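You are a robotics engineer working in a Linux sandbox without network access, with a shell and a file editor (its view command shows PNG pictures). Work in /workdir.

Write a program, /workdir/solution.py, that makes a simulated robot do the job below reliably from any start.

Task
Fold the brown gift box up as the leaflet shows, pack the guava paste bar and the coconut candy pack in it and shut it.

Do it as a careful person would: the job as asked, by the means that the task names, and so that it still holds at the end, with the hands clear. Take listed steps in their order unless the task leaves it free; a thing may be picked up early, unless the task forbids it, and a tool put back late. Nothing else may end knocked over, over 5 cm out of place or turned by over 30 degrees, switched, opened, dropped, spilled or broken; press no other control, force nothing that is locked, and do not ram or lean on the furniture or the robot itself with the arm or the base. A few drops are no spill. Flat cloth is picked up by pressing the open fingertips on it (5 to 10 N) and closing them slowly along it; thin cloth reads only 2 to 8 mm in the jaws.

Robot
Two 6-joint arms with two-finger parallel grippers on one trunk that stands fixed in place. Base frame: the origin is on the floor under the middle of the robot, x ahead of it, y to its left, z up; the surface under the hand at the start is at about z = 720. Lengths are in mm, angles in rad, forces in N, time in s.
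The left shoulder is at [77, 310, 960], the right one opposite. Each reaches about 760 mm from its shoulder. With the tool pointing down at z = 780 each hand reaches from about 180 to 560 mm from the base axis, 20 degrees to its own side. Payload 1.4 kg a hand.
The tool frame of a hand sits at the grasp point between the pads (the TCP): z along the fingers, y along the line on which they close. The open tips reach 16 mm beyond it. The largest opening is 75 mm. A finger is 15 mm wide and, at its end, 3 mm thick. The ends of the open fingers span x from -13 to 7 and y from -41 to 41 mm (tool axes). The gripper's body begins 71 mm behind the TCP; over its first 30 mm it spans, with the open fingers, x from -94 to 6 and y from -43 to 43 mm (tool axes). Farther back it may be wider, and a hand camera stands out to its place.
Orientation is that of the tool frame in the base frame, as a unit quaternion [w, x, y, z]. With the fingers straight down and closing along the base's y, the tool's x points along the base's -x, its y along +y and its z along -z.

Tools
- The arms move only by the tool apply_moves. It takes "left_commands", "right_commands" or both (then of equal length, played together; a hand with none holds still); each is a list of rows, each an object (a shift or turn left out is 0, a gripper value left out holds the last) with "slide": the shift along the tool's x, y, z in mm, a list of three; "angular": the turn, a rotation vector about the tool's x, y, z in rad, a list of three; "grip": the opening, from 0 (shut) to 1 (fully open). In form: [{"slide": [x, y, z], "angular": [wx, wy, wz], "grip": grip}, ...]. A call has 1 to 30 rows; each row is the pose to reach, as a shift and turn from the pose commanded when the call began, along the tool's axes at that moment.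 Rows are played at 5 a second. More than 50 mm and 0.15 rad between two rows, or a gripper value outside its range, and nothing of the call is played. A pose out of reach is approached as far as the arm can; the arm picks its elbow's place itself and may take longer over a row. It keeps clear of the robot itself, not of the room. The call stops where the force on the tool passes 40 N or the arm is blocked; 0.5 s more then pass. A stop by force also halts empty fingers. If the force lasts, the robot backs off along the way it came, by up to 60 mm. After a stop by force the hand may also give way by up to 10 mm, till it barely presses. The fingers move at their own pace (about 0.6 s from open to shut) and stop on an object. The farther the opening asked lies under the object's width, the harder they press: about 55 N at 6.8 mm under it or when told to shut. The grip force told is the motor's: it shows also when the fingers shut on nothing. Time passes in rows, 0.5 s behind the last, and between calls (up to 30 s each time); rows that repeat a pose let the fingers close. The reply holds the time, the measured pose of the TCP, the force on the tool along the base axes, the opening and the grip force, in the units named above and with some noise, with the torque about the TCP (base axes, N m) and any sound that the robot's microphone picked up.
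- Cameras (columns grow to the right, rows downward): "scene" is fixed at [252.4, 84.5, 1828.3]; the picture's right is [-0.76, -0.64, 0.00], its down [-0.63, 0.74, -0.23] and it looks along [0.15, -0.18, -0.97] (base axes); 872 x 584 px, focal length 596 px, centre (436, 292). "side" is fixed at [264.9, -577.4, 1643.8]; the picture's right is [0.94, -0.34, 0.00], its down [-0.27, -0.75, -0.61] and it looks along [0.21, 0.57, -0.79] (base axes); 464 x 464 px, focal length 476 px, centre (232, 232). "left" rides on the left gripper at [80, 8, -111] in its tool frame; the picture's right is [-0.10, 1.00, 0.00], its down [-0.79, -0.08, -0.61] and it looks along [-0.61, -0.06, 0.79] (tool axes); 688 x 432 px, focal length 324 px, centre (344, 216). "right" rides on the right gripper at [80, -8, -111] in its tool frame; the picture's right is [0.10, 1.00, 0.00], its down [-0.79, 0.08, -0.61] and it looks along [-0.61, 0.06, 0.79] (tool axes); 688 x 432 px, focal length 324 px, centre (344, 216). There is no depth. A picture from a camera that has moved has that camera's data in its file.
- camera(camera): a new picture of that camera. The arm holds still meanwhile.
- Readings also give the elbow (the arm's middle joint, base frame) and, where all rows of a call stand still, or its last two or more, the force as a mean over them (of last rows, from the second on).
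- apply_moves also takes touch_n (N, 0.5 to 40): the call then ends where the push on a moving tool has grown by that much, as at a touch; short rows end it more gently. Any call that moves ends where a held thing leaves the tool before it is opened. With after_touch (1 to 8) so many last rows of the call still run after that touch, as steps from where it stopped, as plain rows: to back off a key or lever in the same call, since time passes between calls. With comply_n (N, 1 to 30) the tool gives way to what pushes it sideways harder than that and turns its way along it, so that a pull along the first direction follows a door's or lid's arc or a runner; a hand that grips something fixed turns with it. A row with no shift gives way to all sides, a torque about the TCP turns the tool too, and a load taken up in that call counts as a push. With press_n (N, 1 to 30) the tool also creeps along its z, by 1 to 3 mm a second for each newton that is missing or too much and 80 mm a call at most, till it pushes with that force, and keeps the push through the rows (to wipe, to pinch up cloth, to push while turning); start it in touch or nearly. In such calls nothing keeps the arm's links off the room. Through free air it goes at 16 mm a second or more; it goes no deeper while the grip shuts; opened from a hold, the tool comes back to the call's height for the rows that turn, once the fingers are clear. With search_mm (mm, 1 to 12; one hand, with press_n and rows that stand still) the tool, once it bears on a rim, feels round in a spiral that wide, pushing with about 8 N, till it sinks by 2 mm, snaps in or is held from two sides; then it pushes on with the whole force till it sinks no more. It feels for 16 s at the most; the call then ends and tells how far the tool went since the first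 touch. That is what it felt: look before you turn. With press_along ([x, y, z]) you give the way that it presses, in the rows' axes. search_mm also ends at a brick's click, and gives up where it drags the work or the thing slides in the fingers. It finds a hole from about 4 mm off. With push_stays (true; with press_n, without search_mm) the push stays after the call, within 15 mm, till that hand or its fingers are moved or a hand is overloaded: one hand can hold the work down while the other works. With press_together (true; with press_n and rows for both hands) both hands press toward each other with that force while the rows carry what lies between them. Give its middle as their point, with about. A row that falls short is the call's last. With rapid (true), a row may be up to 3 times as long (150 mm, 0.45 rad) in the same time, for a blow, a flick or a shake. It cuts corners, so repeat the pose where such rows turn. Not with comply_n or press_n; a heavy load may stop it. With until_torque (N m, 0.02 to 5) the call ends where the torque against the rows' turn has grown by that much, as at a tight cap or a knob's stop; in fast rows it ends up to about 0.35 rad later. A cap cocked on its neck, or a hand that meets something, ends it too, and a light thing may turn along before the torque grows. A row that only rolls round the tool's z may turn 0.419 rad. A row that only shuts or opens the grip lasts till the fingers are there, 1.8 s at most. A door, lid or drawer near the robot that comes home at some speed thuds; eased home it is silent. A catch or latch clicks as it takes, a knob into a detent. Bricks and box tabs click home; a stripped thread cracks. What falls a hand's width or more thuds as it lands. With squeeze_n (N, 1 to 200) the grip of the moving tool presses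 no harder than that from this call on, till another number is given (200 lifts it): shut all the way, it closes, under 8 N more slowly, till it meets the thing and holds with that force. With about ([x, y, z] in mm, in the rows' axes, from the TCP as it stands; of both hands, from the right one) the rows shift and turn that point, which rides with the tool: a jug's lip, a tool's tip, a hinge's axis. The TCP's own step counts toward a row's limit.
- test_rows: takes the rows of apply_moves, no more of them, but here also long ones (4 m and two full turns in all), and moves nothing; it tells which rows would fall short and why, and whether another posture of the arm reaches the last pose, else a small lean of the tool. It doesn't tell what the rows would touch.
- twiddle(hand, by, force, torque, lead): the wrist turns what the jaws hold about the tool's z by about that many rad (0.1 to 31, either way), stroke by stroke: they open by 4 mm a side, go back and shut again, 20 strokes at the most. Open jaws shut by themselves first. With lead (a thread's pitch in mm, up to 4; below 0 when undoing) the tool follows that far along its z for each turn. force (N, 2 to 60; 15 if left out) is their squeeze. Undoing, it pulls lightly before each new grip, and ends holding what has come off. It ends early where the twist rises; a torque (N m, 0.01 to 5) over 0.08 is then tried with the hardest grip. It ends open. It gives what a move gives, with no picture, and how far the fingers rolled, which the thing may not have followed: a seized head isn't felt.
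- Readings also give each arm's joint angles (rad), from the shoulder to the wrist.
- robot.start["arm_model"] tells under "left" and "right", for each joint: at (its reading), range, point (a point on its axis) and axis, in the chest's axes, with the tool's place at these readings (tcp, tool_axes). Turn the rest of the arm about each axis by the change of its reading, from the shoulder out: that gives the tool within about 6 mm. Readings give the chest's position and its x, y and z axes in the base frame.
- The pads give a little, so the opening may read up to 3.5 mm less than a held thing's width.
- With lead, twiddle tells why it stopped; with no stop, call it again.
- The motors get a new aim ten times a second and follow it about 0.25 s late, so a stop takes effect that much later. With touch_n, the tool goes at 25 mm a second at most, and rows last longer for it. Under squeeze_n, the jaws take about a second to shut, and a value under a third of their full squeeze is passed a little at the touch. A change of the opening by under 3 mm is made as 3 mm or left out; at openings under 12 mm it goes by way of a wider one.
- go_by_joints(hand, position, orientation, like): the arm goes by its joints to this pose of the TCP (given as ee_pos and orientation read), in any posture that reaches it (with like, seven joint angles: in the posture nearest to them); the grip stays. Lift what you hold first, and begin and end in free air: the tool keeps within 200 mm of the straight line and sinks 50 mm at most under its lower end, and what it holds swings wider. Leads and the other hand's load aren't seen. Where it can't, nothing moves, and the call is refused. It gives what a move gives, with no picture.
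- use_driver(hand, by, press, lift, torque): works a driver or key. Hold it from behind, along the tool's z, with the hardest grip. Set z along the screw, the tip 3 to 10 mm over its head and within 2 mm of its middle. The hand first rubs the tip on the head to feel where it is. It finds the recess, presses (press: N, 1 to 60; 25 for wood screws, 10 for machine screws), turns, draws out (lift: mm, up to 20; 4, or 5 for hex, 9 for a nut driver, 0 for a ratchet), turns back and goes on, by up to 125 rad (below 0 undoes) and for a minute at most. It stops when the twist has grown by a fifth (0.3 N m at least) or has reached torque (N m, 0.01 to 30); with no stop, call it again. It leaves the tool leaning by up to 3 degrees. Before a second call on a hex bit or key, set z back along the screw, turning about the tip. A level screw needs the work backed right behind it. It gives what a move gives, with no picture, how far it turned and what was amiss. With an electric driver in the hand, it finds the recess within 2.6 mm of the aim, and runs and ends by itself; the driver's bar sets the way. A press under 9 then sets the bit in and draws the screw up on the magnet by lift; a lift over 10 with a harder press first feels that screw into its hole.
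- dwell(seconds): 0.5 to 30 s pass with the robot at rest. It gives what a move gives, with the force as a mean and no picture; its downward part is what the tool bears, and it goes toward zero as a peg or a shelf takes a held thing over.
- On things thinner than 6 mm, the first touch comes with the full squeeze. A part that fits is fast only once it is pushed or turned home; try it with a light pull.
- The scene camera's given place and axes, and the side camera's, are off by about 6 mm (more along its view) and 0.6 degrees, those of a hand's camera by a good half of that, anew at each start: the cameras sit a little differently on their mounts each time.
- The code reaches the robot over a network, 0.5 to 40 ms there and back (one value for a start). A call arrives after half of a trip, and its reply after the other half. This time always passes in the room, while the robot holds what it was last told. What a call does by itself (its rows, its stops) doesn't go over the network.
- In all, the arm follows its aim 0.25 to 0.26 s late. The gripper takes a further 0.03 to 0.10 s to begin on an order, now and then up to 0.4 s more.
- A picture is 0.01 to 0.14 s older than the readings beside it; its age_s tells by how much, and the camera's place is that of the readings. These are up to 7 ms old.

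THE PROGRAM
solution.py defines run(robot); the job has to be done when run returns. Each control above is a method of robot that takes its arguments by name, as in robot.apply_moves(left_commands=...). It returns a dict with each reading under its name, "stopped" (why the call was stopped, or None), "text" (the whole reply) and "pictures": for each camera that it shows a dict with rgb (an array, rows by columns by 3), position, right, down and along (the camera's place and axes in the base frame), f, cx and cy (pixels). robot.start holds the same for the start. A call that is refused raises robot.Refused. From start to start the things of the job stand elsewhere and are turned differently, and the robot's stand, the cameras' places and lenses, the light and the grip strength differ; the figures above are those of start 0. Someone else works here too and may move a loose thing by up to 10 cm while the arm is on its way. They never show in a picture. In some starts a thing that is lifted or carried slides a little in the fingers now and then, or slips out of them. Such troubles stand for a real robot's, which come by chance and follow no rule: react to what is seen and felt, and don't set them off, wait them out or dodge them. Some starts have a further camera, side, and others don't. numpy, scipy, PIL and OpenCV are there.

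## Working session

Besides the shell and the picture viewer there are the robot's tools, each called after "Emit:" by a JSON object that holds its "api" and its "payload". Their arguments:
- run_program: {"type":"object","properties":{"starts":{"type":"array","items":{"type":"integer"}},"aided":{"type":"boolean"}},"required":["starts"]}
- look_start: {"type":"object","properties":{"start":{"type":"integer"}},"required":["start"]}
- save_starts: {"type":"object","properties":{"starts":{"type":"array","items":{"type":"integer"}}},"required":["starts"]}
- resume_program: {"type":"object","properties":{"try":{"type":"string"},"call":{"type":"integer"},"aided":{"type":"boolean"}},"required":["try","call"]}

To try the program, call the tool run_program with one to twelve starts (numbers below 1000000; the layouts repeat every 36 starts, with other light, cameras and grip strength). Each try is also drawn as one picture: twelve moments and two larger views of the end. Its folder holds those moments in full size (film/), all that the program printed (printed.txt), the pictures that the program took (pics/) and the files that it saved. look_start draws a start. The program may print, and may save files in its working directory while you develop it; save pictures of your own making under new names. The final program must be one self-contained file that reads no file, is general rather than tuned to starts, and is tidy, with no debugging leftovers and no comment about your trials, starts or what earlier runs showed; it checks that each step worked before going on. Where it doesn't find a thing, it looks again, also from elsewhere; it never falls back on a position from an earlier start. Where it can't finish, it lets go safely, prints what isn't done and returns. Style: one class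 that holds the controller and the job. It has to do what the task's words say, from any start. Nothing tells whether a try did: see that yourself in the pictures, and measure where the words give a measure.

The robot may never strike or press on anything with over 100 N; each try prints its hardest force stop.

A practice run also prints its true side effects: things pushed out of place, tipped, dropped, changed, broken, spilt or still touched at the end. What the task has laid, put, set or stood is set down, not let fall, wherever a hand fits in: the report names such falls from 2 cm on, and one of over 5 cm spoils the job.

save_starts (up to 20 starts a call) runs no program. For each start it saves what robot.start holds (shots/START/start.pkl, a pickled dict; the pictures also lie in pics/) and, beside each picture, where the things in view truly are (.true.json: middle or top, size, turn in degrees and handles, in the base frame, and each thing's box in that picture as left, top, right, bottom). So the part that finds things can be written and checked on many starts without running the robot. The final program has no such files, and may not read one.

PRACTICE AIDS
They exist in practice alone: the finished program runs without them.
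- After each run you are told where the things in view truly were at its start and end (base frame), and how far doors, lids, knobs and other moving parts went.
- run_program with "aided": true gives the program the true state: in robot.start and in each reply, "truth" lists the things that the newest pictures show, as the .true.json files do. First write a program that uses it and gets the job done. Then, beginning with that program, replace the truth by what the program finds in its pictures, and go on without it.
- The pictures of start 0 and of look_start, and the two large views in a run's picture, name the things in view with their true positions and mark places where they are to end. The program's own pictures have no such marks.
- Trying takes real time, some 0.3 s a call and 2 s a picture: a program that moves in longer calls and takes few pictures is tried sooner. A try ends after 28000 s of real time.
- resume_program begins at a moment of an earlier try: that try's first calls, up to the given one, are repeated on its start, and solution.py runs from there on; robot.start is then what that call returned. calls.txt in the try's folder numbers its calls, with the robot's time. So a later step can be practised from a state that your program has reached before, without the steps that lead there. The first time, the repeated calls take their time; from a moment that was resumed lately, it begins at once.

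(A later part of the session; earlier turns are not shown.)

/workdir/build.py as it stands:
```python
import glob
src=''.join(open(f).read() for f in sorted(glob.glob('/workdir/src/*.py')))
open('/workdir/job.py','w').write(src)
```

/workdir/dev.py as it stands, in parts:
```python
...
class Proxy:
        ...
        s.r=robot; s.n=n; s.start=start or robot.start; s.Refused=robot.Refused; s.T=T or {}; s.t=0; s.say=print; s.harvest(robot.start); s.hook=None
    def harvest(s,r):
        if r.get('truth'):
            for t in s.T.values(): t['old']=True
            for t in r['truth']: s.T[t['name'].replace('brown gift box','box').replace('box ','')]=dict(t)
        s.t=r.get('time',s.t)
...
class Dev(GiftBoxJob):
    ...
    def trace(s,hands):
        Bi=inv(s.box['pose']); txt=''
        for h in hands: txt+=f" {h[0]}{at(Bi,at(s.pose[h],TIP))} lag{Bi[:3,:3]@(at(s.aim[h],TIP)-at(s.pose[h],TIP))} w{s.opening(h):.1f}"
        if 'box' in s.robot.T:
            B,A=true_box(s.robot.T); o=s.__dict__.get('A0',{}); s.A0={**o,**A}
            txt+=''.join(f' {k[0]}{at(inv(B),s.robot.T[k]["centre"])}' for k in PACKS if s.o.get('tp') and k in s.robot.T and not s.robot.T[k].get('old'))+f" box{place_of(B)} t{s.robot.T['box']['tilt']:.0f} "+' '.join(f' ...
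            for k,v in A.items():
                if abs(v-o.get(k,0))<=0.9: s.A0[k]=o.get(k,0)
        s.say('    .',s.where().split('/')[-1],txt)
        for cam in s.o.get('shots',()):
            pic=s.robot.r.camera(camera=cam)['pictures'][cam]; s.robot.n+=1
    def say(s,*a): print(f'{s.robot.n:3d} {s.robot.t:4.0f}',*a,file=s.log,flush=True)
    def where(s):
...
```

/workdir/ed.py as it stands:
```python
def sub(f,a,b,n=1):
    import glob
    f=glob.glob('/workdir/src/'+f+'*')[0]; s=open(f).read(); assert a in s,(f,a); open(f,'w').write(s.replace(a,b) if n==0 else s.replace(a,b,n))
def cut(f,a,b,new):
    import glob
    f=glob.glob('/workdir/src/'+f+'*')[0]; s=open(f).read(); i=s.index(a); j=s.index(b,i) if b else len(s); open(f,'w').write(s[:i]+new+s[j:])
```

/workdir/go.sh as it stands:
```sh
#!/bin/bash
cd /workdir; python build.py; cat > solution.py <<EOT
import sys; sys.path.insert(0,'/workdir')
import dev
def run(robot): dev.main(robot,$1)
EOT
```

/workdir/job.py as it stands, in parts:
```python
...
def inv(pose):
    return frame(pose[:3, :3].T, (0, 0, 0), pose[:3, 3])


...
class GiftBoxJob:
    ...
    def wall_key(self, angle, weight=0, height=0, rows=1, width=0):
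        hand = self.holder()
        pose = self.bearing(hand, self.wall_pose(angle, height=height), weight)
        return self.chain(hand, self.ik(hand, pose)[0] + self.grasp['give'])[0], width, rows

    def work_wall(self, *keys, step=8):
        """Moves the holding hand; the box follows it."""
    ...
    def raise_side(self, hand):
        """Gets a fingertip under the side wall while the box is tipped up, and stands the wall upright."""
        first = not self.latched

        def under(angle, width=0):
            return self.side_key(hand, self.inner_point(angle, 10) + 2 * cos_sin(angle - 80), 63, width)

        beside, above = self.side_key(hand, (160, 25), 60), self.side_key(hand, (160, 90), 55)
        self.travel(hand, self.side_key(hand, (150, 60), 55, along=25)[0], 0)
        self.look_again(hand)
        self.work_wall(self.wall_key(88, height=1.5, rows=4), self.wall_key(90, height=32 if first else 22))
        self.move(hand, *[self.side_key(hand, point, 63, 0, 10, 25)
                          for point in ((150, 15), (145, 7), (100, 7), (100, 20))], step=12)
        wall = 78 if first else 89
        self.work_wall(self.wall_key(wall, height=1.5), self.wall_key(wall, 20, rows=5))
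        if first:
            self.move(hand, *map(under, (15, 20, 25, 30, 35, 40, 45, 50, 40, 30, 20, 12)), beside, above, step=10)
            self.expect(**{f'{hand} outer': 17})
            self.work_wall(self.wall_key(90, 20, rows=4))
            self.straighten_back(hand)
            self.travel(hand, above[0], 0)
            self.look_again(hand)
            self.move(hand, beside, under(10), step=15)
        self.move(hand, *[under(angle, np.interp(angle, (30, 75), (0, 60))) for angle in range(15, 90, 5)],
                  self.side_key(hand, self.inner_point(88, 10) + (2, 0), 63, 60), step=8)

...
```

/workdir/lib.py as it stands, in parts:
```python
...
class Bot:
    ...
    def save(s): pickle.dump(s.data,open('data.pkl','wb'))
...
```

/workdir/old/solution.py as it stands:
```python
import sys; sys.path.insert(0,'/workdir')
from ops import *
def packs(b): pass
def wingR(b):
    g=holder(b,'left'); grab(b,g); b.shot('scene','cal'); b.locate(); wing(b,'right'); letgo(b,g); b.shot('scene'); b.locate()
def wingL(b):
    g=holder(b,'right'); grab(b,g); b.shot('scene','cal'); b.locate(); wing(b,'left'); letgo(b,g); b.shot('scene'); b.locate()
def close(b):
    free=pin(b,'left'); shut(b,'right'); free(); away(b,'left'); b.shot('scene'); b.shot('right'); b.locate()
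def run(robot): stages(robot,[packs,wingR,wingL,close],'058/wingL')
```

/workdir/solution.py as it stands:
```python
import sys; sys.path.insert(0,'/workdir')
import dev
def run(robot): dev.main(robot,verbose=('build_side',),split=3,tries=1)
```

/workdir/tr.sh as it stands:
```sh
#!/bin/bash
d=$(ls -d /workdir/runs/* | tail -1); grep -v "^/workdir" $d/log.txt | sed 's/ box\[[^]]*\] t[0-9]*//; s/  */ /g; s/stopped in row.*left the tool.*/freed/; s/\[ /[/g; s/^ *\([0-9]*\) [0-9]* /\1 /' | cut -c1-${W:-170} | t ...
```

```bash
cd /workdir; W=150 ./tr.sh 125
```

```text
307 ck 307
307 ## lock the right side wall cpu 1
310 obs build_side/raise_side/look_again [422.6 0.4 -88.6] r[0.1 -3. -0.2] err[-4.7 -6.1 -0.5] Lbe=-38 back=80 front=89
311 . work_wall l[-59.4 -56.2 41.2] lag[-25. -37.1 -27.9] w2.6 Lbe=-38 lid=-3 back=80 front=88
312 . work_wall l[-58.1 -56.5 41.8] lag[-12.6 -23.4 -14.8] w2.6 
313 . work_wall l[-55.6 -55.8 42.7] lag[-1.4 -10.8 -1.9] w2.6 
314 . work_wall l[-55.5 -56.8 49.1] lag[7.6 -0.5 8.5] w2.6 back=83 front=85
315 . work_wall l[-55.3 -60.3 68. ] lag[7.4 4.1 12.4] w2.6 back=89 front=78
316 . raise_side r[235.7 -25.1 24. ] lag[0.4 1.2 2.8] w0.0 
317 . raise_side r[222.8 -27.5 3.1] lag[-1.1 2.3 5.4] w0.0 
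318 . raise_side r[195.2 -24.7 2. ] lag[-7.2 -0.5 6.5] w0.0 Router=2 Rfe=90
319 . raise_side r[193.3 -24.6 14.5] lag[-5.3 -0.6 6.9] w0.0 Rbe=88 Router=5 Rstrip=3 Rinner=2
320 . work_wall l[-64.2 -62.7 52.8] lag[9.6 4.9 8. ] w2.6 Lbe=-36 Router=6 front=80
321 . work_wall l[-64.4 -65.8 42.3] lag[5.2 -0.9 1.7] w2.6 Router=8 Rstrip=4 Rinner=4
322 . work_wall l[-65. -66.4 42.1] lag[-7.5 -16.4 -10. ] w2.6 
323 . work_wall l[-66.3 -68.1 41.1] lag[-19.6 -30.7 -20.8] w2.6 
324 . work_wall l[-67.3 -69.1 40.6] lag[-31.9 -45.8 -32. ] w2.6 front=79
325 . work_wall l[-70. -70.4 38.9] lag[-42.7 -60.6 -41.9] w2.6 
326 . work_wall l[-69.9 -71.9 38.4] lag[-47.2 -64.5 -45.3] w2.6 
327 . raise_side r[191.6 -15.1 26.2] lag[-3.7 -0. 7. ] w0.0 Router=12 Rstrip=8 Rinner=7
328 . raise_side r[179. -16. 51.1] lag[-2.6 0.9 6.8] w0.0 Router=24 Rstrip=9
329 . raise_side r[161.8 -15.4 71.2] lag[-3. 0.2 7.7] w0.0 Router=40 Rstrip=7 Rinner=6
330 . raise_side r[166.5 -15.7 66. ] lag[-1.3 0.6 6.4] w0.0 Router=38 Rstrip=5 Rinner=5
331 . raise_side r[181.7 -16.7 45.1] lag[-1.1 1.5 4.8] w0.0 Router=27 Rstrip=4 Rinner=4
332 . raise_side r[188.9 -17.1 24.3] lag[0.6 1.9 3.6] w0.0 Router=20 Rstrip=2 Rinner=2
333 . raise_side r[214.1 -12.4 21.7] lag[1.3 3.8 5.6] w0.0 Router=17
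334 . raise_side r[240.8 -4.1 23.3] lag[0.4 2. 3.4] w0.0 
335 . raise_side r[250. -1.3 39.9] lag[-0.2 1.4 5.2] w0.0 
336 . raise_side r[250.2 -1.3 68.1] lag[-0.4 1.4 4.7] w0.0 
337 . raise_side r[250.1 -1.5 86.4] lag[-0.4 1.6 5.1] w0.0 
338 . work_wall l[-60.7 -56.4 39.6] lag[-39.5 -51.8 -42.6] w2.6 front=86
339 . work_wall l[-59. -52.1 40.5] lag[-35.7 -42.7 -40.9] w2.6 front=91
341 . straighten_back r[110. 81.7 29.2] lag[-1.9 2.4 6.5] w0.0 
342 . straighten_back r[78.3 85. 17.2] lag[-2.3 -0.8 2.1] w0.0 
343 . straighten_back r[77.7 69.8 19.4] lag[-1.7 1.9 7.8] w0.0 
344 . straighten_back r[78. 61.8 23.7] lag[-2. 2.4 7.9] w0.0 
345 . straighten_back r[75.7 58.1 32.6] lag[-1.2 2.5 7.1] w0.0 
346 . straighten_back r[75.9 56.6 32. ] lag[-0.8 2.4 7.5] w0.0 
347 . straighten_back r[76. 56.8 31.6] lag[-0.6 2.2 8.1] w0.0 
348 . straighten_back r[75.6 69. 23.5] lag[0.4 1.2 4.8] w0.0 
349 . straighten_back r[88.9 73.9 25.2] lag[0.5 2.2 6.7] w0.0 
350 . straighten_back r[108.8 73.7 33.2] lag[0.7 2.5 9. ] w0.0 
351 . straighten_back r[129.5 72.9 43.6] lag[-0.1 3.3 8.7] w0.0 
352 . straighten_back r[148.6 75.1 59.7] lag[0.9 1.1 3. ] w0.0 
353 . straighten_back r[155.4 75.8 63.3] lag[0.8 0.4 2.7] w0.0 
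356 obs build_side/raise_side/look_again [413.4 2.8 -88.8] r[-0.5 -1.4 1.2] err[-4.1 -5.8 -0.5] Lbe=-36(-3) back=90 Rfe=90 front=91
357 . raise_side r[249.9 -7.7 49.2] lag[0.2 2.7 3.7] w0.0 
358 . raise_side r[239.4 -7.5 22.2] lag[-1. -0.1 3.8] w0.0 
359 . raise_side r[203.9 -14.3 20.4] lag[-1.6 1. 4.4] w0.0 
360 . raise_side r[191.9 -16.1 20.4] lag[-1.6 0.9 3.9] w0.0 
361 . raise_side r[187.9 -17.4 30.7] lag[-1.5 2.3 6.7] w0.0 Router=21
362 . raise_side r[182.2 -17.1 43.4] lag[-1.2 1.9 6.6] w0.0 Router=26
363 . raise_side r[173.4 -16.2 56.7] lag[-0.8 1. 5.8] w6.1 Router=33 Rstrip=4 Rinner=4
364 . raise_side r[160.8 -15.9 65.3] lag[-3. 0.7 7.5] w26.9 Router=48
365 . raise_side r[141.8 -15.4 71.2] lag[-3.2 0.3 6.4] w46.7 Router=64
366 . raise_side r[121.9 -15.7 73.3] lag[-2.2 0.5 4.7] w59.7 Rbe=88 Router=78
367 . raise_side r[107.9 -15.7 74.8] lag[-1.8 0.5 4.8] w59.7 Router=86
368 . raise_side r[101.7 -15.6 75.4] lag[-1.2 0.4 3.9] w59.7 Rbe=89 Router=89
369 . roll_side r[92.8 -13.5 73.5] lag[-3.4 -1.4 4.4] w64.6 Router=90 Rstrip=13 Rinner=11
370 . roll_side r[86.5 -13.7 71.2] lag[-4.8 -2.4 4. ] w64.6 Rstrip=27 Rinner=12
371 . roll_side r[79.2 -14. 66.4] lag[-4.3 -2.5 4.7] w61.6 Rstrip=45
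372 . roll_side r[73.7 -13.7 63.9] lag[-2.3 -2.2 2.9] w58.6 Rstrip=58
373 . roll_side r[70.2 -12.6 60. ] lag[0. -1.8 1.1] w55.7 Rstrip=66 Rinner=17
374 . roll_side r[67.8 -11.3 55.5] lag[2.8 -1.6 -0.6] w50.6 Rstrip=68 Rinner=27
375 . roll_side r[68.8 -9.4 51.5] lag[3.5 -2.2 -2.7] w44.6 Rinner=40
376 . roll_side r[71.6 -7.6 45.5] lag[2.7 -3. -3. ] w37.0 Rinner=58
377 . roll_side r[75.1 -5.5 40.1] lag[1.6 -4.2 -2.3] w29.1 Rinner=76
378 . squeeze_side r[74.6 -2.2 29.2] lag[2.1 -3.6 -1.4] w29.0 Router=88 Rstrip=75 Rinner=80
379 . squeeze_side r[74.6 -1.1 25. ] lag[2. -3.2 -0.6] w29.0 Rstrip=77 Rinner=81
380 . squeeze_side r[74. 0.6 17.6] lag[2.7 -4.6 -1.7] w29.0 Rinner=84
381 . squeeze_side r[74.1 0.3 15.2] lag[2.5 -4.2 -2.1] w29.0 Rinner=85
382 . squeeze_side r[76.1 1.3 13.9] lag[1.6 -3.5 -0.5] w26.1 Rstrip=75 Rinner=89
383 . squeeze_side r[77.9 1.4 13.3] lag[1.3 -3.6 1.1] w22.2 Router=89 Rstrip=74 Rinner=94
384 . squeeze_side r[79.9 2. 13.3] lag[0.8 -4.3 3.1] w19.5 Rinner=97
385 . squeeze_side r[80.5 -0.4 14. ] lag[1.8 -1.8 4.9] w17.0 Rstrip=72 Rinner=101
386 . squeeze_side r[83.5 -2.6 17. ] lag[3.5 -0.6 6.6] w14.1 Rstrip=69 Rinner=108
387 . squeeze_side r[84.4 -3.2 17.9] lag[4.1 -0.2 7.3] w14.2 Router=90
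388 . squeeze_side r[85.1 -2.7 18.3] lag[4.5 0. 7.9] w14.1 Rinner=110
389 . squeeze_side r[86.4 -2.4 18.2] lag[3.5 -0.1 8.3] w14.1 
390 . squeeze_side r[88.9 -2.9 18.5] lag[26.4 -7.6 0. ] w14.2 Rinner=111
391 . squeeze_side r[89.6 -3.6 18.2] lag[34.1 -9.6 -2.3] w14.2 Rstrip=68
392 . squeeze_side r[90.2 -4.5 16.5] lag[37.2 -16.8 -6.8] w14.2 
393 . squeeze_side r[90. -4.9 15.7] lag[38.6 -19. -8.1] w14.2 
394 . squeeze_side r[90. -6. 13.2] lag[42.5 -26.1 -11.4] w14.2 
395 . squeeze_side r[90.2 -7.1 11.7] lag[43.5 -27.8 -11.8] w14.4 
396 . squeeze_side r[89.2 -6.6 12.8] lag[29.5 -16.1 -2.7] w14.2 
397 . squeeze_side r[89.1 -6.3 13.7] lag[24.5 -12.1 -0.1] w14.2 
398 . squeeze_side r[88.8 -6.5 14.9] lag[16.3 -5.2 4.6] w14.1 
399 . squeeze_side r[88.5 -6.8 15.8] lag[13.6 -2.6 5.8] w14.1 
400 . squeeze_side r[91.2 -7.8 15.2] lag[43.2 -10. 0.7] w14.6 
401 . squeeze_side r[92.5 -9.1 14.5] lag[52.5 -11.4 -0.4] w14.6 
402 . squeeze_side r[92.3 -9.6 13.8] lag[56.5 -19.2 -5.4] w14.6 
403 . squeeze_side r[92.4 -9.7 13.5] lag[57.5 -21.6 -7.1] w14.6 
404 . squeeze_side r[92.2 -10.2 12.8] lag[61.4 -29.4 -11.7] w14.6 
405 . squeeze_side r[92.2 -10.3 12.6] lag[62.6 -32. -13.3] w14.6 
406 . squeeze_side r[92. -11.5 8.8] lag[66.7 -39.1 -14.4] w14.6 
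407 . squeeze_side r[91.9 -11.8 8.2] lag[68. -41.6 -15.5] w14.6 
408 . squeeze_side r[88.7 -9.3 9.9] lag[20.3 -13.1 -5.8] w14.1 
409 . squeeze_side r[81.2 -8.1 9.6] lag[2.7 0.9 5.1] w30.1 Router=89 Rstrip=65 Rinner=101
410 . squeeze_side r[76.9 -7.7 12. ] lag[-1.2 5.5 9.4] w30.2 Rstrip=62 Rinner=99
411 . squeeze_side r[78.8 -8.1 68. ] lag[-3. 5.7 9.4] w30.2 Router=85 Rstrip=43 Rinner=68
412 . squeeze_side r[76.3 -4. 88.9] lag[-0.5 1.6 7.3] w30.1 Rbe=88 Router=52 Rinner=67
414 . seat_side r[72.9 -1.1 70.3] lag[-0.8 -1.1 2.1] w0.0 Rstrip=46 Rinner=74
415 . seat_side r[72.3 -0.6 68.7] lag[2. -4.2 -11.7] w0.0 
416 . seat_side r[72.4 -0.8 66.8] lag[6.2 -9.8 -29.8] w0.0 Rbe=89 Rstrip=44 Rinner=75
417 . seat_side r[72.3 -1. 65.1] lag[11.7 -17.3 -48.1] w0.0 Rbe=90 Rstrip=41 Rinner=79
418 . seat_side r[72.7 -1.1 64.6] lag[13.1 -20. -54.2] w0.0 
419 . seat_side r[73.2 -0.9 67.5] lag[4.3 -8.7 -22. ] w0.0 
420 . seat_side r[72.6 -5.1 74.8] lag[-0.6 2.9 5.6] w0.0 Rbe=88 Rinner=75
421 . seat_side r[72.5 -4.2 86.3] lag[-0.5 2. 5.7] w0.0 Rinner=67
424 obs build_side [413.2 2.8 -89.2] r[-2.8 0.2 4. ] err[-4.3 -4.8 -0.9] Lbe=-36 back=79 Rbe=84(+7) Rinner=67(+24) Rfe=90 front=92(-3)
424 ## lock the right side wall cpu 6
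424 END cpu 6
```

```bash
cd /workdir; grep -l "\. roll_side" runs/*/log.txt | tail -8; for f in $(grep -l "\. roll_side" runs/*/log.txt | tail -4 | head -3); do echo $f; grep -E "\. (roll_side|squeeze_side)|click" $f | sed 's/ box\[[^]]*\] t[0-9]*//; s/  */ /g; s/\[ /[/g' | cut -d' ' -f5- | cut -c1-110 | head -24; done
```

```text
runs/064_start7/log.txt
runs/070_start24/log.txt
runs/089_start61/log.txt
runs/064_start7/log.txt
r[94.8 -11.5 71.5] lag[-6.5 -5.4 6.8] w64.5 Router=90 Rstrip=13 Rinner=11 Rfe=90
r[88.2 -12. 69. ] lag[-8. -6.2 7.4] w64.5 Rstrip=28 Rinner=12
r[78.8 -11.3 65.5] lag[-5.6 -7.1 7.1] w61.5 Rstrip=47
r[74.3 -11.3 63.8] lag[-3.6 -6.9 4.2] w58.5 Rstrip=58
r[69.9 -10.1 59. ] lag[-0.3 -6.7 2.5] w55.5 Rstrip=70 Rinner=14
r[68.9 -9.8 54.3] lag[1.5 -5.6 1.2] w50.5 Rbe=93 Rstrip=76 Rinner=19
r[70.6 -7.8 50.8] lag[1.1 -5.8 -1.3] w43.0 Rstrip=79 Rinner=29
r[71.5 -5.8 45.5] lag[1.6 -6.6 -2.3] w37.0 back=81 Rbe=94 Rstrip=81 Rinner=44
r[74.4 -3.8 40.1] lag[1.7 -7.8 -2. ] w30.5 Rstrip=83 Rinner=60
r[74.5 2.9 25.9] lag[2.3 -9. -1.2] w30.2 Rbe=92 Rinner=72
r[74.3 4.1 14.5] lag[2.5 -10.8 -1.7] w30.2 Rbe=91 Router=90 Rinner=78
r[79.4 5.1 12.7] lag[-0.2 -7.3 1.7] w21.8 Rbe=90 Rstrip=78 Rinner=90
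r[81.6 0. 16.9] lag[0.6 -2.2 1.4] w16.5 Rstrip=73 Rinner=100
r[83.3 0.3 17.1] lag[0.4 -2.5 2.2] w14.0 Rstrip=70 Rinner=105
r[85.7 0.2 17.1] lag[0.4 -2.5 0.2] w8.8 Rinner=110
r[86.1 -0.3 16.1] lag[8.9 -17.7 -12.5] w8.8 
r[85.3 -8.4 11.6] lag[9.7 -9.6 -8. ] w13.0 Rinner=108
r[87.3 -7.7 11.5] lag[-1.1 5.4 5.8] w9.2 Rstrip=69 Rinner=111
r[86.4 -9.1 11.1] lag[8.6 -8.9 -7.4] w9.2 
r[87.3 -10. 10.2] lag[7.7 -7.9 -6.6] w13.2 Rinner=109
r[84.6 -10.4 10. ] lag[2.9 0.1 0.1] w30.2 Rinner=99
r[88.1 -15.3 81. ] lag[-0.4 4.8 3.9] w30.2 Rbe=88 Router=52 Rstrip=47 Rinner=65 Rfe=89
runs/070_start24/log.txt
l[-92.2 -14.7 76. ] lag[2.6 -0.3 0.3] w64.5 front=89 Rfe=89 Lfe=91 Rbe=89 Rstrip=95 Router=90 Rinner=85 Louter
l[-85. -15.1 72.9] lag[2.9 -0.4 0.2] w64.5 Lstrip=25 Linner=13
l[-78.8 -15.6 68.3] lag[2.8 0. 0.8] w61.4 Lstrip=41
l[-74. -15.1 63.5] lag[2. 0.7 1.4] w58.6 Lstrip=56
l[-70.7 -14.1 60.1] lag[0.4 1.2 0.2] w55.5 Lstrip=69 Linner=12
l[-69.2 -13.7 55.4] lag[-1. 2.3 -1. ] w50.5 Lstrip=82 Linner=10
l[-68.8 -11.8 52.2] lag[-2.5 2.2 -3.8] w45.6 Lstrip=92
l[-71. -10. 47.9] lag[-2.8 1.5 -5.9] w38.8 Lstrip=99 Linner=16
l[-75.1 -7.7 43.1] lag[-1.5 0.2 -6.8] w28.8 Linner=38
l[-74.4 -2.2 32.5] lag[-2.2 -1.4 -7. ] w28.8 back=89 Linner=51
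l[-74. -0.5 28.6] lag[-2.6 -1.8 -6.6] w28.8 Lfe=90 Linner=54
l[-73.8 1.6 21.5] lag[-3.2 -4.6 -8.5] w28.8 Linner=58
l[-73.9 1.6 17.7] lag[-3.2 -4.8 -7.6] w28.8 Linner=59
l[-76.1 2.8 18. ] lag[-1.6 -5.1 -4.7] w27.0 Lstrip=98 Linner=62
l[-76.5 2. 18. ] lag[-2.7 -4.2 -3.7] w24.2 Lstrip=89 Linner=74
l[-78.3 2.4 18.4] lag[-2.3 -4.6 -2. ] w21.1 Lstrip=82 Linner=85
l[-83. -3.7 16.5] lag[0.8 1.5 1.9] w17.1 Louter=90 Lstrip=71 Linner=104
l[-84.2 -3.4 16.8] lag[0.5 1.1 2.6] w13.9 Lstrip=70 Linner=108
l[-85. -3.5 16.6] lag[-0. 1.1 1.6] w9.0 Linner=111
l[-85.1 -3.4 16.6] lag[-1.1 1.2 0.7] w9.0 
l[-85.2 -4.2 16.4] lag[-7.5 -9.8 -9.2] w9.0 
l[-86.3 -3.5 16.6] lag[-8.5 -14.5 -12.7] w9.0 
l[-86.2 -9. 11.9] lag[-8.7 -9.1 -8.2] w13.0 Linner=109
l[-86.2 -9.1 12. ] lag[-8.6 -8.9 -8.2] w13.0 
runs/089_start61/log.txt
r[92.8 -13.5 73.5] lag[-3.4 -1.4 4.4] w64.6 Router=90 Rstrip=13 Rinner=11
r[86.5 -13.7 71.2] lag[-4.8 -2.4 4. ] w64.6 Rstrip=27 Rinner=12
r[79.2 -14. 66.4] lag[-4.3 -2.5 4.7] w61.6 Rstrip=45
r[73.7 -13.7 63.9] lag[-2.3 -2.2 2.9] w58.6 Rstrip=58
r[70.2 -12.6 60. ] lag[0. -1.8 1.1] w55.7 Rstrip=66 Rinner=17
r[67.8 -11.3 55.5] lag[2.8 -1.6 -0.6] w50.6 Rstrip=68 Rinner=27
r[68.8 -9.4 51.5] lag[3.5 -2.2 -2.7] w44.6 Rinner=40
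r[71.6 -7.6 45.5] lag[2.7 -3. -3. ] w37.0 Rinner=58
r[75.1 -5.5 40.1] lag[1.6 -4.2 -2.3] w29.1 Rinner=76
r[74.6 -2.2 29.2] lag[2.1 -3.6 -1.4] w29.0 Router=88 Rstrip=75 Rinner=80
r[74.6 -1.1 25. ] lag[2. -3.2 -0.6] w29.0 Rstrip=77 Rinner=81
r[74. 0.6 17.6] lag[2.7 -4.6 -1.7] w29.0 Rinner=84
r[74.1 0.3 15.2] lag[2.5 -4.2 -2.1] w29.0 Rinner=85
r[76.1 1.3 13.9] lag[1.6 -3.5 -0.5] w26.1 Rstrip=75 Rinner=89
r[77.9 1.4 13.3] lag[1.3 -3.6 1.1] w22.2 Router=89 Rstrip=74 Rinner=94
r[79.9 2. 13.3] lag[0.8 -4.3 3.1] w19.5 Rinner=97
r[80.5 -0.4 14. ] lag[1.8 -1.8 4.9] w17.0 Rstrip=72 Rinner=101
r[83.5 -2.6 17. ] lag[3.5 -0.6 6.6] w14.1 Rstrip=69 Rinner=108
r[84.4 -3.2 17.9] lag[4.1 -0.2 7.3] w14.2 Router=90
r[85.1 -2.7 18.3] lag[4.5 0. 7.9] w14.1 Rinner=110
r[86.4 -2.4 18.2] lag[3.5 -0.1 8.3] w14.1 
r[88.9 -2.9 18.5] lag[26.4 -7.6 0. ] w14.2 Rinner=111
r[89.6 -3.6 18.2] lag[34.1 -9.6 -2.3] w14.2 Rstrip=68
r[90.2 -4.5 16.5] lag[37.2 -16.8 -6.8] w14.2 
```

```bash
cd /workdir; ls runs/089_start61/pics | tail -8; ls runs/089_start61/film
```

```text
399_scene.json
399_scene.png
400_right.json
400_right.png
469_scene.json
469_scene.png
470_right.json
470_right.png
00_0s.png
01_26s.png
02_63s.png
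03_94s.png
04_119s.png
05_150s.png
06_219s.png
07_275s.png
08_345s.png
09_427s.png
10_574s.png
11_620s.png
```

```bash
cd /workdir; python - <<'EOF'
s=open('dev.py').read()
s=s.replace("""        for cam in s.o.get('shots',()):
            pic=s.robot.r.camera(camera=cam)['pictures'][cam]; s.robot.n+=1
""","")
s=s.replace("""        Bi=inv(s.box['pose']); txt=''
        for h in hands""","""        Bi=inv(s.box['pose']); txt=''
        for cam in s.o.get('shots',()): s.robot.harvest(s.robot.r.camera(camera=cam),keep=True); s.robot.n+=1
        for h in hands""")
s=s.replace("def harvest(s,r):","def harvest(s,r,keep=False):").replace("for t in s.T.values(): t['old']=True","for t in s.T.values(): t['old']=t.get('old') if keep else True")
open('dev.py','w').write(s)
EOF
./go.sh "verbose=('roll_side','straighten_back'),split=2,tries=1,shots=('scene','left')"; cat >> solution.py <<'EOF'
def halt(self,hand): raise dev.Stop
dev.Dev.squeeze_side=halt
EOF
```

```text
(no output)
```

Emit:
{"api": "resume_program", "payload": {"try": "086_start61", "call": 307, "aided": true}}

```text
start 61: the program ran to its end; ended at 552 s after 93 calls; force stops 0; side effects: sweets box front is still touched; sweets box right side is still touched; sweets box right inner is still touched; picture: runs/090_start61/film.png
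truly, at the start (base frame, mm): brown gift box middle [421.0, -197.0, 721.0], turned 120.0 degrees; guava paste bar middle [535.0, 126.0, 730.0], turned 67.0 degrees; brown gift box inside top [417.0, -199.0, 723.0], turned 120.0 degrees; coconut candy pack middle [489.0, -486.0, 729.0], turned 16.0 degrees; brown gift box left lid wing middle [329.0, -366.0, 721.0], turned to 0.0 degrees (shut 90.0, open 0.0); brown gift box tuck flap middle [211.0, -319.0, 721.0], turned to -0.0 degrees (shut 90.0, open 0.0); brown gift box left back ear middle [404.0, -331.0, 721.0], turned to 0.0 degrees (shut 90.0, open 0.0); brown gift box lid middle [278.0, -280.0, 721.0], turned to -0.0 degrees (shut 90.0, open 0.0); brown gift box left inner wall middle [515.0, -361.0, 721.0], turned to -0.0 degrees (shut 90.0, open 0.0); brown gift box back wall middle [349.0, -239.0, 721.0], turned to -0.0 degrees (shut 90.0, open 0.0); brown gift box left wall top middle [498.0, -331.0, 721.0], turned to -0.0 degrees (shut 90.0, open 0.0)
truly, at the end (base frame, mm): brown gift box middle [419.0, 8.0, 721.0], turned -88.0 degrees; guava paste bar middle [523.0, 415.0, 730.0], turned 1.0 degrees; brown gift box inside top [423.0, 9.0, 723.0], turned -88.0 degrees; coconut candy pack middle [489.0, -486.0, 729.0], turned 16.0 degrees; brown gift box right wall top middle [422.0, -77.0, 786.0], turned to 68.9 degrees (shut 90.0, open 0.0); brown gift box right inner wall middle [421.0, -55.0, 762.0], turned to 74.5 degrees (shut 90.0, open 0.0); brown gift box right outer wall middle [422.0, -80.0, 753.0], turned to 89.9 degrees (shut 90.0, open 0.0); brown gift box right front ear middle [394.0, -78.0, 751.0], turned to 89.7 degrees (shut 90.0, open 0.0); brown gift box left front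 ear middle [364.0, 114.0, 752.0], turned to 0.1 degrees (shut 90.0, open 0.0); brown gift box front wall middle [368.0, 6.0, 753.0], turned to 91.3 degrees (shut 90.0, open 0.0); brown gift box right lid wing middle [478.0, -89.0, 834.0], turned to 0.6 degrees (shut 90.0, open 0.0); brown gift box left outer wall middle [414.0, 128.0, 722.0], turned to 0.6 degrees (shut 90.0, open 0.0); brown gift box back wall middle [471.0, 10.0, 753.0], turned to 89.0 degrees (shut 90.0, open 0.0); brown gift box left wall top middle [413.0, 163.0, 722.0], turned to -0.1 degrees (shut 90.0, open 0.0); brown gift box lid middle [474.0, 11.0, 834.0], turned to -2.7 degrees (shut 90.0, open 0.0); brown gift box left back ear middle [480.0, 114.0, 751.0], turned to -36.3 degrees (shut 90.0, open 0.0)
truly, parts that move: brown gift box left lid wing turns from 90 (shut) to 0 (open) degrees: 0 at the start, 0 to 0.3 on the way, 0.3 at the end; brown gift box tuck flap turns from 90 (shut) to 0 (open) degrees: -0 at the start, -0 to -0 on the way, -0 at the end; brown gift box left back ear turns from 90 (shut) to 0 (open) degrees: 0 at the start, -38.3 to 0 on the way, -36.3 at the end; brown gift box lid turns from 90 (shut) to 0 (open) degrees: -0 at the start, -2.7 to -0 on the way, -2.7 at the end; brown gift box left inner wall turns from 90 (shut) to 0 (open) degrees: -0 at the start, -0 to 0.1 on the way, 0.1 at the end; brown gift box back wall turns from 90 (shut) to 0 (open) degrees: -0 at the start, -0 to 89.1 on the way, 89 at the end; brown gift box left wall top turns from 90 (shut) to 0 (open) degrees: -0 at the start, -0.1 to -0 on the way, -0.1 at the end; brown gift box left front ear turns from 90 (shut) to 0 (open) degrees: 0.1 at the start, 0.1 to 0.1 on the way, 0.1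 at the end
```

```bash
cd /workdir; W=150 ./tr.sh 36; ls runs/090_start61/pics | tail -4
```

```text
307 ck 307
307 ## lock the right side wall cpu 1
310 obs build_side/raise_side/look_again [422.5 0.6 -88.6] r[0.1 -2.8 -0.2] err[-4.7 -5.9 -0.5] Lbe=-38 back=80 front=89
320 . straighten_back r[125.9 79.9 33.4] lag[-1.8 4.2 10.5] w0.0 Lbe=-36 back=89 Rbe=87 Router=17 Rstrip=1 Rinner=1 Rfe=90 front=91
323 . straighten_back r[94.4 83.4 23.7] lag[-2.3 0.7 3.8] w0.0 
326 . straighten_back r[76.9 83.9 18.1] lag[-0.9 0.3 1.2] w0.0 
329 . straighten_back r[77.1 72.6 17.4] lag[-1.1 3.2 7.2] w0.0 
332 . straighten_back r[77. 65.5 22.2] lag[-1. 2.4 7.2] w0.0 
335 . straighten_back r[77.1 61.6 24.3] lag[-1. 2.6 7.4] w0.0 
338 . straighten_back r[76.6 58.7 31.3] lag[-1.4 2.1 7.9] w0.0 lid=-3
341 . straighten_back r[76.3 57. 31.6] lag[-1.4 1.7 8.5] w0.0 
344 . straighten_back r[76.2 56.8 31.9] lag[-1.2 1.7 8.7] w0.0 
347 . straighten_back r[77. 64.2 29.5] lag[-1. 0. 2.1] w0.0 
350 . straighten_back r[76.2 74.6 22.9] lag[-0.1 1.6 2.2] w0.0 
353 . straighten_back r[88.7 74.2 26.5] lag[0.7 1.9 5.5] w0.0 
356 . straighten_back r[103. 72.9 31. ] lag[-0.3 3.3 7.8] w0.0 
359 . straighten_back r[116.6 72. 37.4] lag[-0.5 4.2 8.1] w0.0 
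362 . straighten_back r[129.3 72.6 44.7] lag[0.2 3.6 7.7] w0.0 
365 . straighten_back r[142.4 72.2 50.7] lag[0.4 3.9 8.5] w0.0 
368 . straighten_back r[155.6 74. 62.5] lag[0.6 2.2 3.5] w0.0 
371 obs build_side/raise_side/look_again [414.2 2.8 -88.7] r[-0.6 -1.2 0.7] err[-4.3 -5.5 -1. ] Lbe=-36 back=89 Rfe=90 front=92(-3)
376 . roll_side r[92.8 -14.9 72.4] lag[-3.3 -0.2 5.6] w65.0 Rbe=90 Router=90 Rstrip=14 Rinner=11
379 . roll_side r[85.8 -15.1 69.7] lag[-4.1 -0.3 6.1] w64.8 Rstrip=28 Rinner=12
382 . roll_side r[79.5 -15.1 66.6] lag[-4.3 -0.4 5.4] w60.8 Rstrip=44
385 . roll_side r[72.7 -14. 63.2] lag[-1.5 -0.8 4. ] w57.8 Rstrip=59
388 . roll_side r[70.4 -12.8 60.1] lag[0.2 -0.9 1.5] w54.7 Rstrip=66 Rinner=16
391 . roll_side r[67.8 -10.8 55.3] lag[2.9 -1.7 -0.2] w50.9 Rstrip=68 Rinner=27
394 . roll_side r[68.8 -9.3 51.6] lag[3.4 -2.3 -2.8] w45.0 Rinner=39
397 . roll_side r[72.6 -6.8 46.6] lag[1.7 -3.9 -4.1] w37.1 Rinner=56
400 . roll_side r[74.3 -6.4 41.1] lag[1.9 -3.8 -3.9] w29.3 Rstrip=69 Rinner=74
400 END cpu 2
443_scene.json
443_scene.png
444_left.json
444_left.png
```

```bash
cd /workdir; for d in runs/083_* runs/086_*; do echo -n "$(basename $d | sed s/start//) "; grep -E "obs build_side|click" $d/log.txt | sed -E 's/.*click.*/C/; s/.*obs build_side\/raise_side.* (front=[0-9]+).*/\1/; s/.*obs build_side\/raise_side.*/?/; s/.*obs build_side .*/|/' | tr '\n' ' ' | sed 's/front=//g'; echo; done
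```

```text
083_37 90 91 C | 90 C | 
083_39 89 90 C | 90 C | 
083_41 89 91 C | 90 | 90 | 90 | 
083_44 89 90 C | 90 C | 
083_45 90 91 C | 89 C | 
083_47 89 91 C | 90 C | 
083_48 90 90 C | 90 C | 
083_49 90 91 C | 90 C | 
083_50 89 90 C | 90 C | 
083_51 90 90 C | 90 C | 
083_52 89 90 C | 90 C | 
083_57 90 91 C | 90 C | 
086_39 89 90 C | 90 C | 
086_56 89 90 C | 91 C | 
086_58 89 90 C | 90 C | 
086_59 90 91 C | 90 C | 
086_61 89 91 | 92 91 | 92 92 | 
086_63 89 90 C | 90 C | 
086_64 90 91 C | 90 C | 
086_66 
086_68 90 90 C | 90 C | 
086_69 90 92 C | 90 C | 
086_70 89 90 C | 90 C | 
086_71 90 91 C | 90 C | 
```

```bash
cd /workdir; python - <<'EOF'
from PIL import Image
import glob
a=Image.open('runs/090_start61/pics/444_left.png'); b=Image.open('runs/090_start61/pics/443_scene.png')
f=Image.open('runs/090_start61/film.png'); print(f.size,a.size,b.size)
w,h=f.size
f.crop((0,int(h*0.55),w,h)).save('v/a.png')
EOF
ls runs/090_start61/pics | tail -12
```

```text
(1280, 1000) (688, 432) (872, 584)
437_scene.json
437_scene.png
438_left.json
438_left.png
440_scene.json
440_scene.png
441_left.json
441_left.png
443_scene.json
443_scene.png
444_left.json
444_left.png
```

View /workdir/v/a.png

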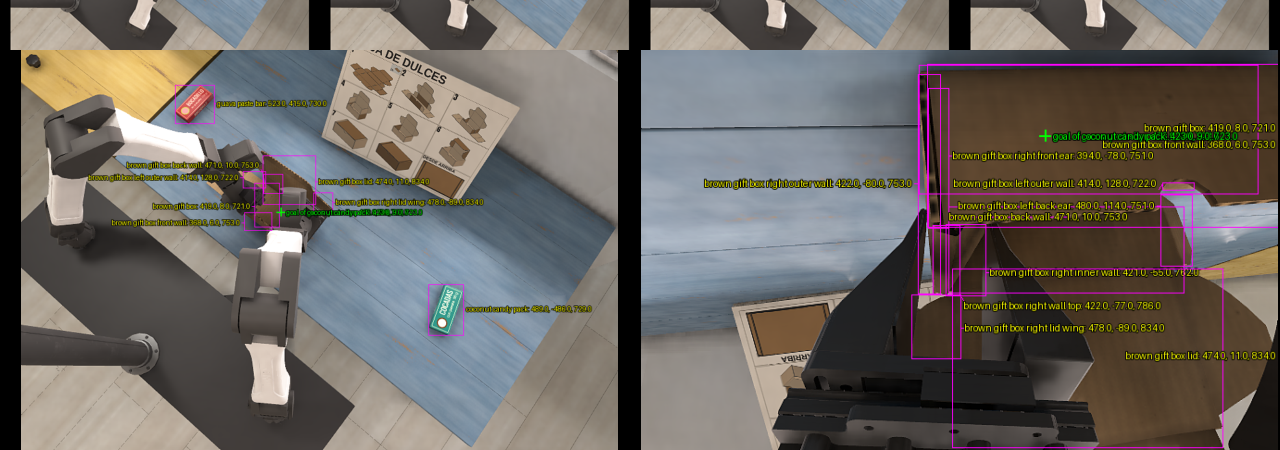

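```bash
cd /workdir; cat > e.py <<'EOF'
from ed import *
sub('f',"self.work_wall(self.wall_key(90, 20, rows=4))","self.work_wall(self.wall_key(87, 20, rows=4))")
EOF
python e.py; ./go.sh "verbose=('roll_side','squeeze_side'),split=4,tries=1"
```

```text
(no output)
```

Emit:
{"api": "resume_program", "payload": {"try": "086_start61", "call": 307, "aided": true}}

```text
start 61: the program ran to its end; ended at 581 s after 52 calls; force stops 0; side effects: sweets box front is still touched; picture: runs/091_start61/film.png
truly, at the start (base frame, mm): brown gift box middle [421.0, -197.0, 721.0], turned 120.0 degrees; guava paste bar middle [535.0, 126.0, 730.0], turned 67.0 degrees; brown gift box inside top [417.0, -199.0, 723.0], turned 120.0 degrees; coconut candy pack middle [489.0, -486.0, 729.0], turned 16.0 degrees; brown gift box left lid wing middle [329.0, -366.0, 721.0], turned to 0.0 degrees (shut 90.0, open 0.0); brown gift box tuck flap middle [211.0, -319.0, 721.0], turned to -0.0 degrees (shut 90.0, open 0.0); brown gift box left back ear middle [404.0, -331.0, 721.0], turned to 0.0 degrees (shut 90.0, open 0.0); brown gift box lid middle [278.0, -280.0, 721.0], turned to -0.0 degrees (shut 90.0, open 0.0); brown gift box left inner wall middle [515.0, -361.0, 721.0], turned to -0.0 degrees (shut 90.0, open 0.0); brown gift box back wall middle [349.0, -239.0, 721.0], turned to -0.0 degrees (shut 90.0, open 0.0); brown gift box left wall top middle [498.0, -331.0, 721.0], turned to -0.0 degrees (shut 90.0, open 0.0)
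truly, at the end (base frame, mm): brown gift box middle [418.0, 6.0, 722.0], turned -89.0 degrees; guava paste bar middle [523.0, 415.0, 730.0], turned 1.0 degrees; brown gift box inside top [422.0, 6.0, 723.0], turned -89.0 degrees; coconut candy pack middle [489.0, -486.0, 729.0], turned 16.0 degrees; brown gift box left front ear middle [364.0, 113.0, 752.0], turned to 0.1 degrees (shut 90.0, open 0.0); brown gift box front wall middle [366.0, 5.0, 753.0], turned to 87.9 degrees (shut 90.0, open 0.0); brown gift box left outer wall middle [416.0, 126.0, 722.0], turned to 0.5 degrees (shut 90.0, open 0.0); brown gift box left wall top middle [416.0, 161.0, 722.0], turned to -0.1 degrees (shut 90.0, open 0.0); brown gift box back wall middle [470.0, 7.0, 753.0], turned to 90.4 degrees (shut 90.0, open 0.0); brown gift box left lid wing middle [470.0, 107.0, 834.0], turned to 0.3 degrees (shut 90.0, open 0.0); brown gift box left back ear middle [481.0, 110.0, 752.0], turned to -36.4 degrees (shut 90.0, open 0.0); brown gift box lid middle [472.0, 7.0, 834.0], turned to -3.2 degrees (shut 90.0, open 0.0); brown gift box left inner wall middle [415.0, 195.0, 722.0], turned to 0.1 degrees (shut 90.0, open 0.0); brown gift box right front ear middle [390.0, -80.0, 752.0], turned to 89.4 degrees (shut 90.0, open 0.0); brown gift box right inner wall middle [420.0, -75.0, 753.0], turned to 84.5 degrees (shut 90.0, open 0.0); brown gift box right wall top middle [420.0, -79.0, 784.0], turned to 94.8 degrees (shut 90.0, open 0.0)
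truly, parts that move: brown gift box left lid wing turns from 90 (shut) to 0 (open) degrees: 0 at the start, 0 to 0.3 on the way, 0.3 at the end; brown gift box tuck flap turns from 90 (shut) to 0 (open) degrees: -0 at the start, -0 to -0 on the way, -0 at the end; brown gift box left back ear turns from 90 (shut) to 0 (open) degrees: 0 at the start, -38.3 to 0 on the way, -36.4 at the end; brown gift box lid turns from 90 (shut) to 0 (open) degrees: -0 at the start, -3.2 to -0 on the way, -3.2 at the end; brown gift box left inner wall turns from 90 (shut) to 0 (open) degrees: -0 at the start, -0 to 0.1 on the way, 0.1 at the end; brown gift box back wall turns from 90 (shut) to 0 (open) degrees: -0 at the start, -0 to 92 on the way, 90.4 at the end; brown gift box left wall top turns from 90 (shut) to 0 (open) degrees: -0 at the start, -0.1 to -0 on the way, -0.1 at the end; brown gift box left front ear turns from 90 (shut) to 0 (open) degrees: 0.1 at the start, 0.1 to 0.1 on the way, 0.1 at the end
```

```bash
cd /workdir; W=150 ./tr.sh 32
```

```text
326 obs build_side/raise_side/look_again [414. 2.9 -89. ] r[-0.8 -1.6 1. ] err[-4.6 -5.1 -0.9] Lbe=-36 back=92 Rfe=90 front=88
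329 . roll_side r[92.8 -14.4 73.1] lag[-3.8 -1.1 5.1] w65.0 back=91 Rbe=90 Router=90 Rstrip=14 Rinner=11 Rfe=90 front=88
330 . roll_side r[86.2 -14.4 70.5] lag[-4.8 -1.5 5.1] w65.0 Rstrip=28 Rinner=12
331 . roll_side r[78.7 -14.3 66. ] lag[-3.8 -1.7 5.6] w60.8 lid=-3 Rstrip=46
332 . roll_side r[73.7 -13.6 64.1] lag[-2.1 -1.8 3.2] w57.8 Rstrip=59 Rinner=11
333 . roll_side r[70.2 -13.5 58.4] lag[0. -0.7 2.7] w54.9 Rstrip=73
334 . roll_side r[69.3 -12.1 53.6] lag[1.2 -0.3 2.1] w50.9 Rstrip=86 Rinner=10
335 . roll_side r[68.7 -9.9 50.4] lag[2.7 -1. -0.3] w45.0 Rstrip=95
336 . roll_side r[71.4 -8.5 46.2] lag[2.5 -1.5 -2.4] w37.1 Rstrip=100 Rinner=21
337 . roll_side r[73.9 -6.5 40.8] lag[2.6 -2.5 -2.8] w29.4 Rinner=41
338 . squeeze_side r[73.3 -0. 25.7] lag[3.8 -3.5 -1.6] w29.3 Rinner=55
339 . squeeze_side r[73.7 2. 15.7] lag[3.8 -6. -3.1] w29.3 Rinner=60
340 . squeeze_side r[76.2 2.5 15.7] lag[2. -4.7 -2. ] w24.3 Rstrip=87 Rinner=77
341 . squeeze_side r[77.1 2.1 16.1] lag[3.1 -4.4 -0.4] w21.6 Rstrip=80 Rinner=86
342 !! ['freed
343 . squeeze_side r[81.1 0.6 18. ] lag[1.1 -2.9 0.8] w16.3 Rstrip=72 Rinner=102
344 !! ['freed
345 . squeeze_side r[84.4 -1.4 20.3] lag[3.7 -2.6 2.4] w13.8 Rstrip=69 Rinner=108
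346 . squeeze_side r[85.4 -2. 21. ] lag[4.2 -1.8 2.6] w13.9 Rinner=109
347 . squeeze_side r[91.3 -3.6 19.5] lag[32.4 -9.5 -3.6] w13.8 Rstrip=71
348 . squeeze_side r[92.2 -5.3 17.7] lag[36.4 -18.6 -10. ] w14.1 
349 . squeeze_side r[92.1 -6.1 16.4] lag[41.6 -28.8 -16.5] w14.1 Rstrip=75 Rinner=105
350 . squeeze_side r[92.2 -7. 14.7] lag[46.7 -39. -21.9] w14.1 Rstrip=79 Rinner=101
351 !! ['heard: click']
351 . squeeze_side r[91.8 -11.3 8.5] lag[52.3 -46. -22.4] w13.9 
352 . squeeze_side r[88.2 -8.9 11.2] lag[3.8 -2.6 -2.8] w13.6 
353 . squeeze_side r[78.5 -8. 16.9] lag[-2.8 5.8 4.4] w29.6 Rinner=100
354 . squeeze_side r[74.8 -5.3 93.9] lag[1. 2.9 2.3] w29.6 
359 obs build_side [413.9 0.6 -89.9] r[-1.8 0.6 2.1] err[-4.6 -5.4 -0.9] Lbe=-36 lid=-3 back=90 Rstrip=95(-7) Rinner=84(+8) Rfe=89 front=88
359 ck 359
359 ## fold the left back ear panel cpu 2
359 END cpu 2
```

```bash
cd /workdir; cat > e.py <<'EOF'
from ed import *
sub('f',"self.work_wall(self.wall_key(87, 20, rows=4))","self.work_wall(self.wall_key(87.5, 20, rows=4))")
sub('f',"wall = 78 if first else 89","wall = 78 if first else 88.5")
EOF
python e.py; ./go.sh "verbose=('roll_side','squeeze_side'),split=8,tries=1"
```

```text
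(no output)
```

Emit:
{"api": "resume_program", "payload": {"try": "086_start61", "call": 358, "aided": true}}

```text
start 61: the program crashed; ended at 582 s after 0 calls; force stops 0; side effects: sweets box front is still touched; picture: runs/092_start61/film.png
truly, at the start (base frame, mm): brown gift box middle [421.0, -197.0, 721.0], turned 120.0 degrees; guava paste bar middle [535.0, 126.0, 730.0], turned 67.0 degrees; brown gift box inside top [417.0, -199.0, 723.0], turned 120.0 degrees; coconut candy pack middle [489.0, -486.0, 729.0], turned 16.0 degrees; brown gift box left lid wing middle [329.0, -366.0, 721.0], turned to 0.0 degrees (shut 90.0, open 0.0); brown gift box tuck flap middle [211.0, -319.0, 721.0], turned to -0.0 degrees (shut 90.0, open 0.0); brown gift box left back ear middle [404.0, -331.0, 721.0], turned to 0.0 degrees (shut 90.0, open 0.0); brown gift box lid middle [278.0, -280.0, 721.0], turned to -0.0 degrees (shut 90.0, open 0.0); brown gift box left inner wall middle [515.0, -361.0, 721.0], turned to -0.0 degrees (shut 90.0, open 0.0); brown gift box back wall middle [349.0, -239.0, 721.0], turned to -0.0 degrees (shut 90.0, open 0.0); brown gift box left wall top middle [498.0, -331.0, 721.0], turned to -0.0 degrees (shut 90.0, open 0.0)
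truly, at the end (base frame, mm): brown gift box middle [418.0, 7.0, 722.0], turned -88.0 degrees; guava paste bar middle [523.0, 415.0, 730.0], turned 1.0 degrees; brown gift box inside top [422.0, 8.0, 723.0], turned -88.0 degrees; coconut candy pack middle [489.0, -486.0, 729.0], turned 16.0 degrees; brown gift box left front ear middle [364.0, 113.0, 752.0], turned to 0.1 degrees (shut 90.0, open 0.0); brown gift box front wall middle [368.0, 6.0, 753.0], turned to 91.5 degrees (shut 90.0, open 0.0); brown gift box left outer wall middle [414.0, 127.0, 722.0], turned to 0.6 degrees (shut 90.0, open 0.0); brown gift box left wall top middle [413.0, 162.0, 722.0], turned to -0.1 degrees (shut 90.0, open 0.0); brown gift box back wall middle [470.0, 9.0, 753.0], turned to 89.8 degrees (shut 90.0, open 0.0); brown gift box left back ear middle [480.0, 113.0, 752.0], turned to -36.2 degrees (shut 90.0, open 0.0); brown gift box left lid wing middle [469.0, 109.0, 834.0], turned to 0.3 degrees (shut 90.0, open 0.0); brown gift box lid middle [472.0, 9.0, 834.0], turned to -2.6 degrees (shut 90.0, open 0.0); brown gift box left inner wall middle [412.0, 196.0, 722.0], turned to 0.1 degrees (shut 90.0, open 0.0); brown gift box right front ear middle [393.0, -78.0, 751.0], turned to 89.6 degrees (shut 90.0, open 0.0); brown gift box right inner wall middle [422.0, -92.0, 789.0], turned to 67.1 degrees (shut 90.0, open 0.0); brown gift box right back ear middle [450.0, -77.0, 752.0], turned to 87.5 degrees (shut 90.0, open 0.0)
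truly, parts that move: brown gift box left lid wing turns from 90 (shut) to 0 (open) degrees: 0 at the start, 0 to 0.3 on the way, 0.3 at the end; brown gift box tuck flap turns from 90 (shut) to 0 (open) degrees: -0 at the start, -0 to -0 on the way, -0 at the end; brown gift box left back ear turns from 90 (shut) to 0 (open) degrees: 0 at the start, -38.3 to 0 on the way, -36.2 at the end; brown gift box lid turns from 90 (shut) to 0 (open) degrees: -0 at the start, -2.7 to -0 on the way, -2.6 at the end; brown gift box left inner wall turns from 90 (shut) to 0 (open) degrees: -0 at the start, -0 to 0.1 on the way, 0.1 at the end; brown gift box back wall turns from 90 (shut) to 0 (open) degrees: -0 at the start, -0 to 90 on the way, 89.8 at the end; brown gift box left wall top turns from 90 (shut) to 0 (open) degrees: -0 at the start, -0.1 to -0 on the way, -0.1 at the end; brown gift box left front ear turns from 90 (shut) to 0 (open) degrees: 0.1 at the start, 0.1 to 0.1 on the way, 0.1 at the end
Traceback (most recent call last):
  File "solution.py", line 3, in run
    def run(robot): dev.main(robot,verbose=('roll_side','squeeze_side'),split=8,tries=1)
                    ~~~~~~~~^^^^^^^^^^^^^^^^^^^^^^^^^^^^^^^^^^^^^^^^^^^^^^^^^^^^^^^^^^^^
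  File "/workdir/dev.py", line 141, in main
    j=cls(robot,**o)
  File "/workdir/dev.py", line 51, in __init__
    s.robot=Proxy(robot,ck['start'],int(os.path.basename(f)[2:-4]),ck['T']); s.__dict__.update(ck['state']); s.skip=ck['index']
                        ~~^^^^^^^^^
TypeError: 'NoneType' object is not subscriptable
```

```bash
cd /workdir; ./go.sh "tries=2"; cat >> solution.py <<'EOF'
orig=dev.Dev.wall_key; first=[1]
def wk(self,angle,*a,**k):
    if angle==87.5 and first: first.pop(); angle=90
    return orig(self,angle,*a,**k)
dev.Dev.wall_key=wk
EOF
```

```text
(no output)
```

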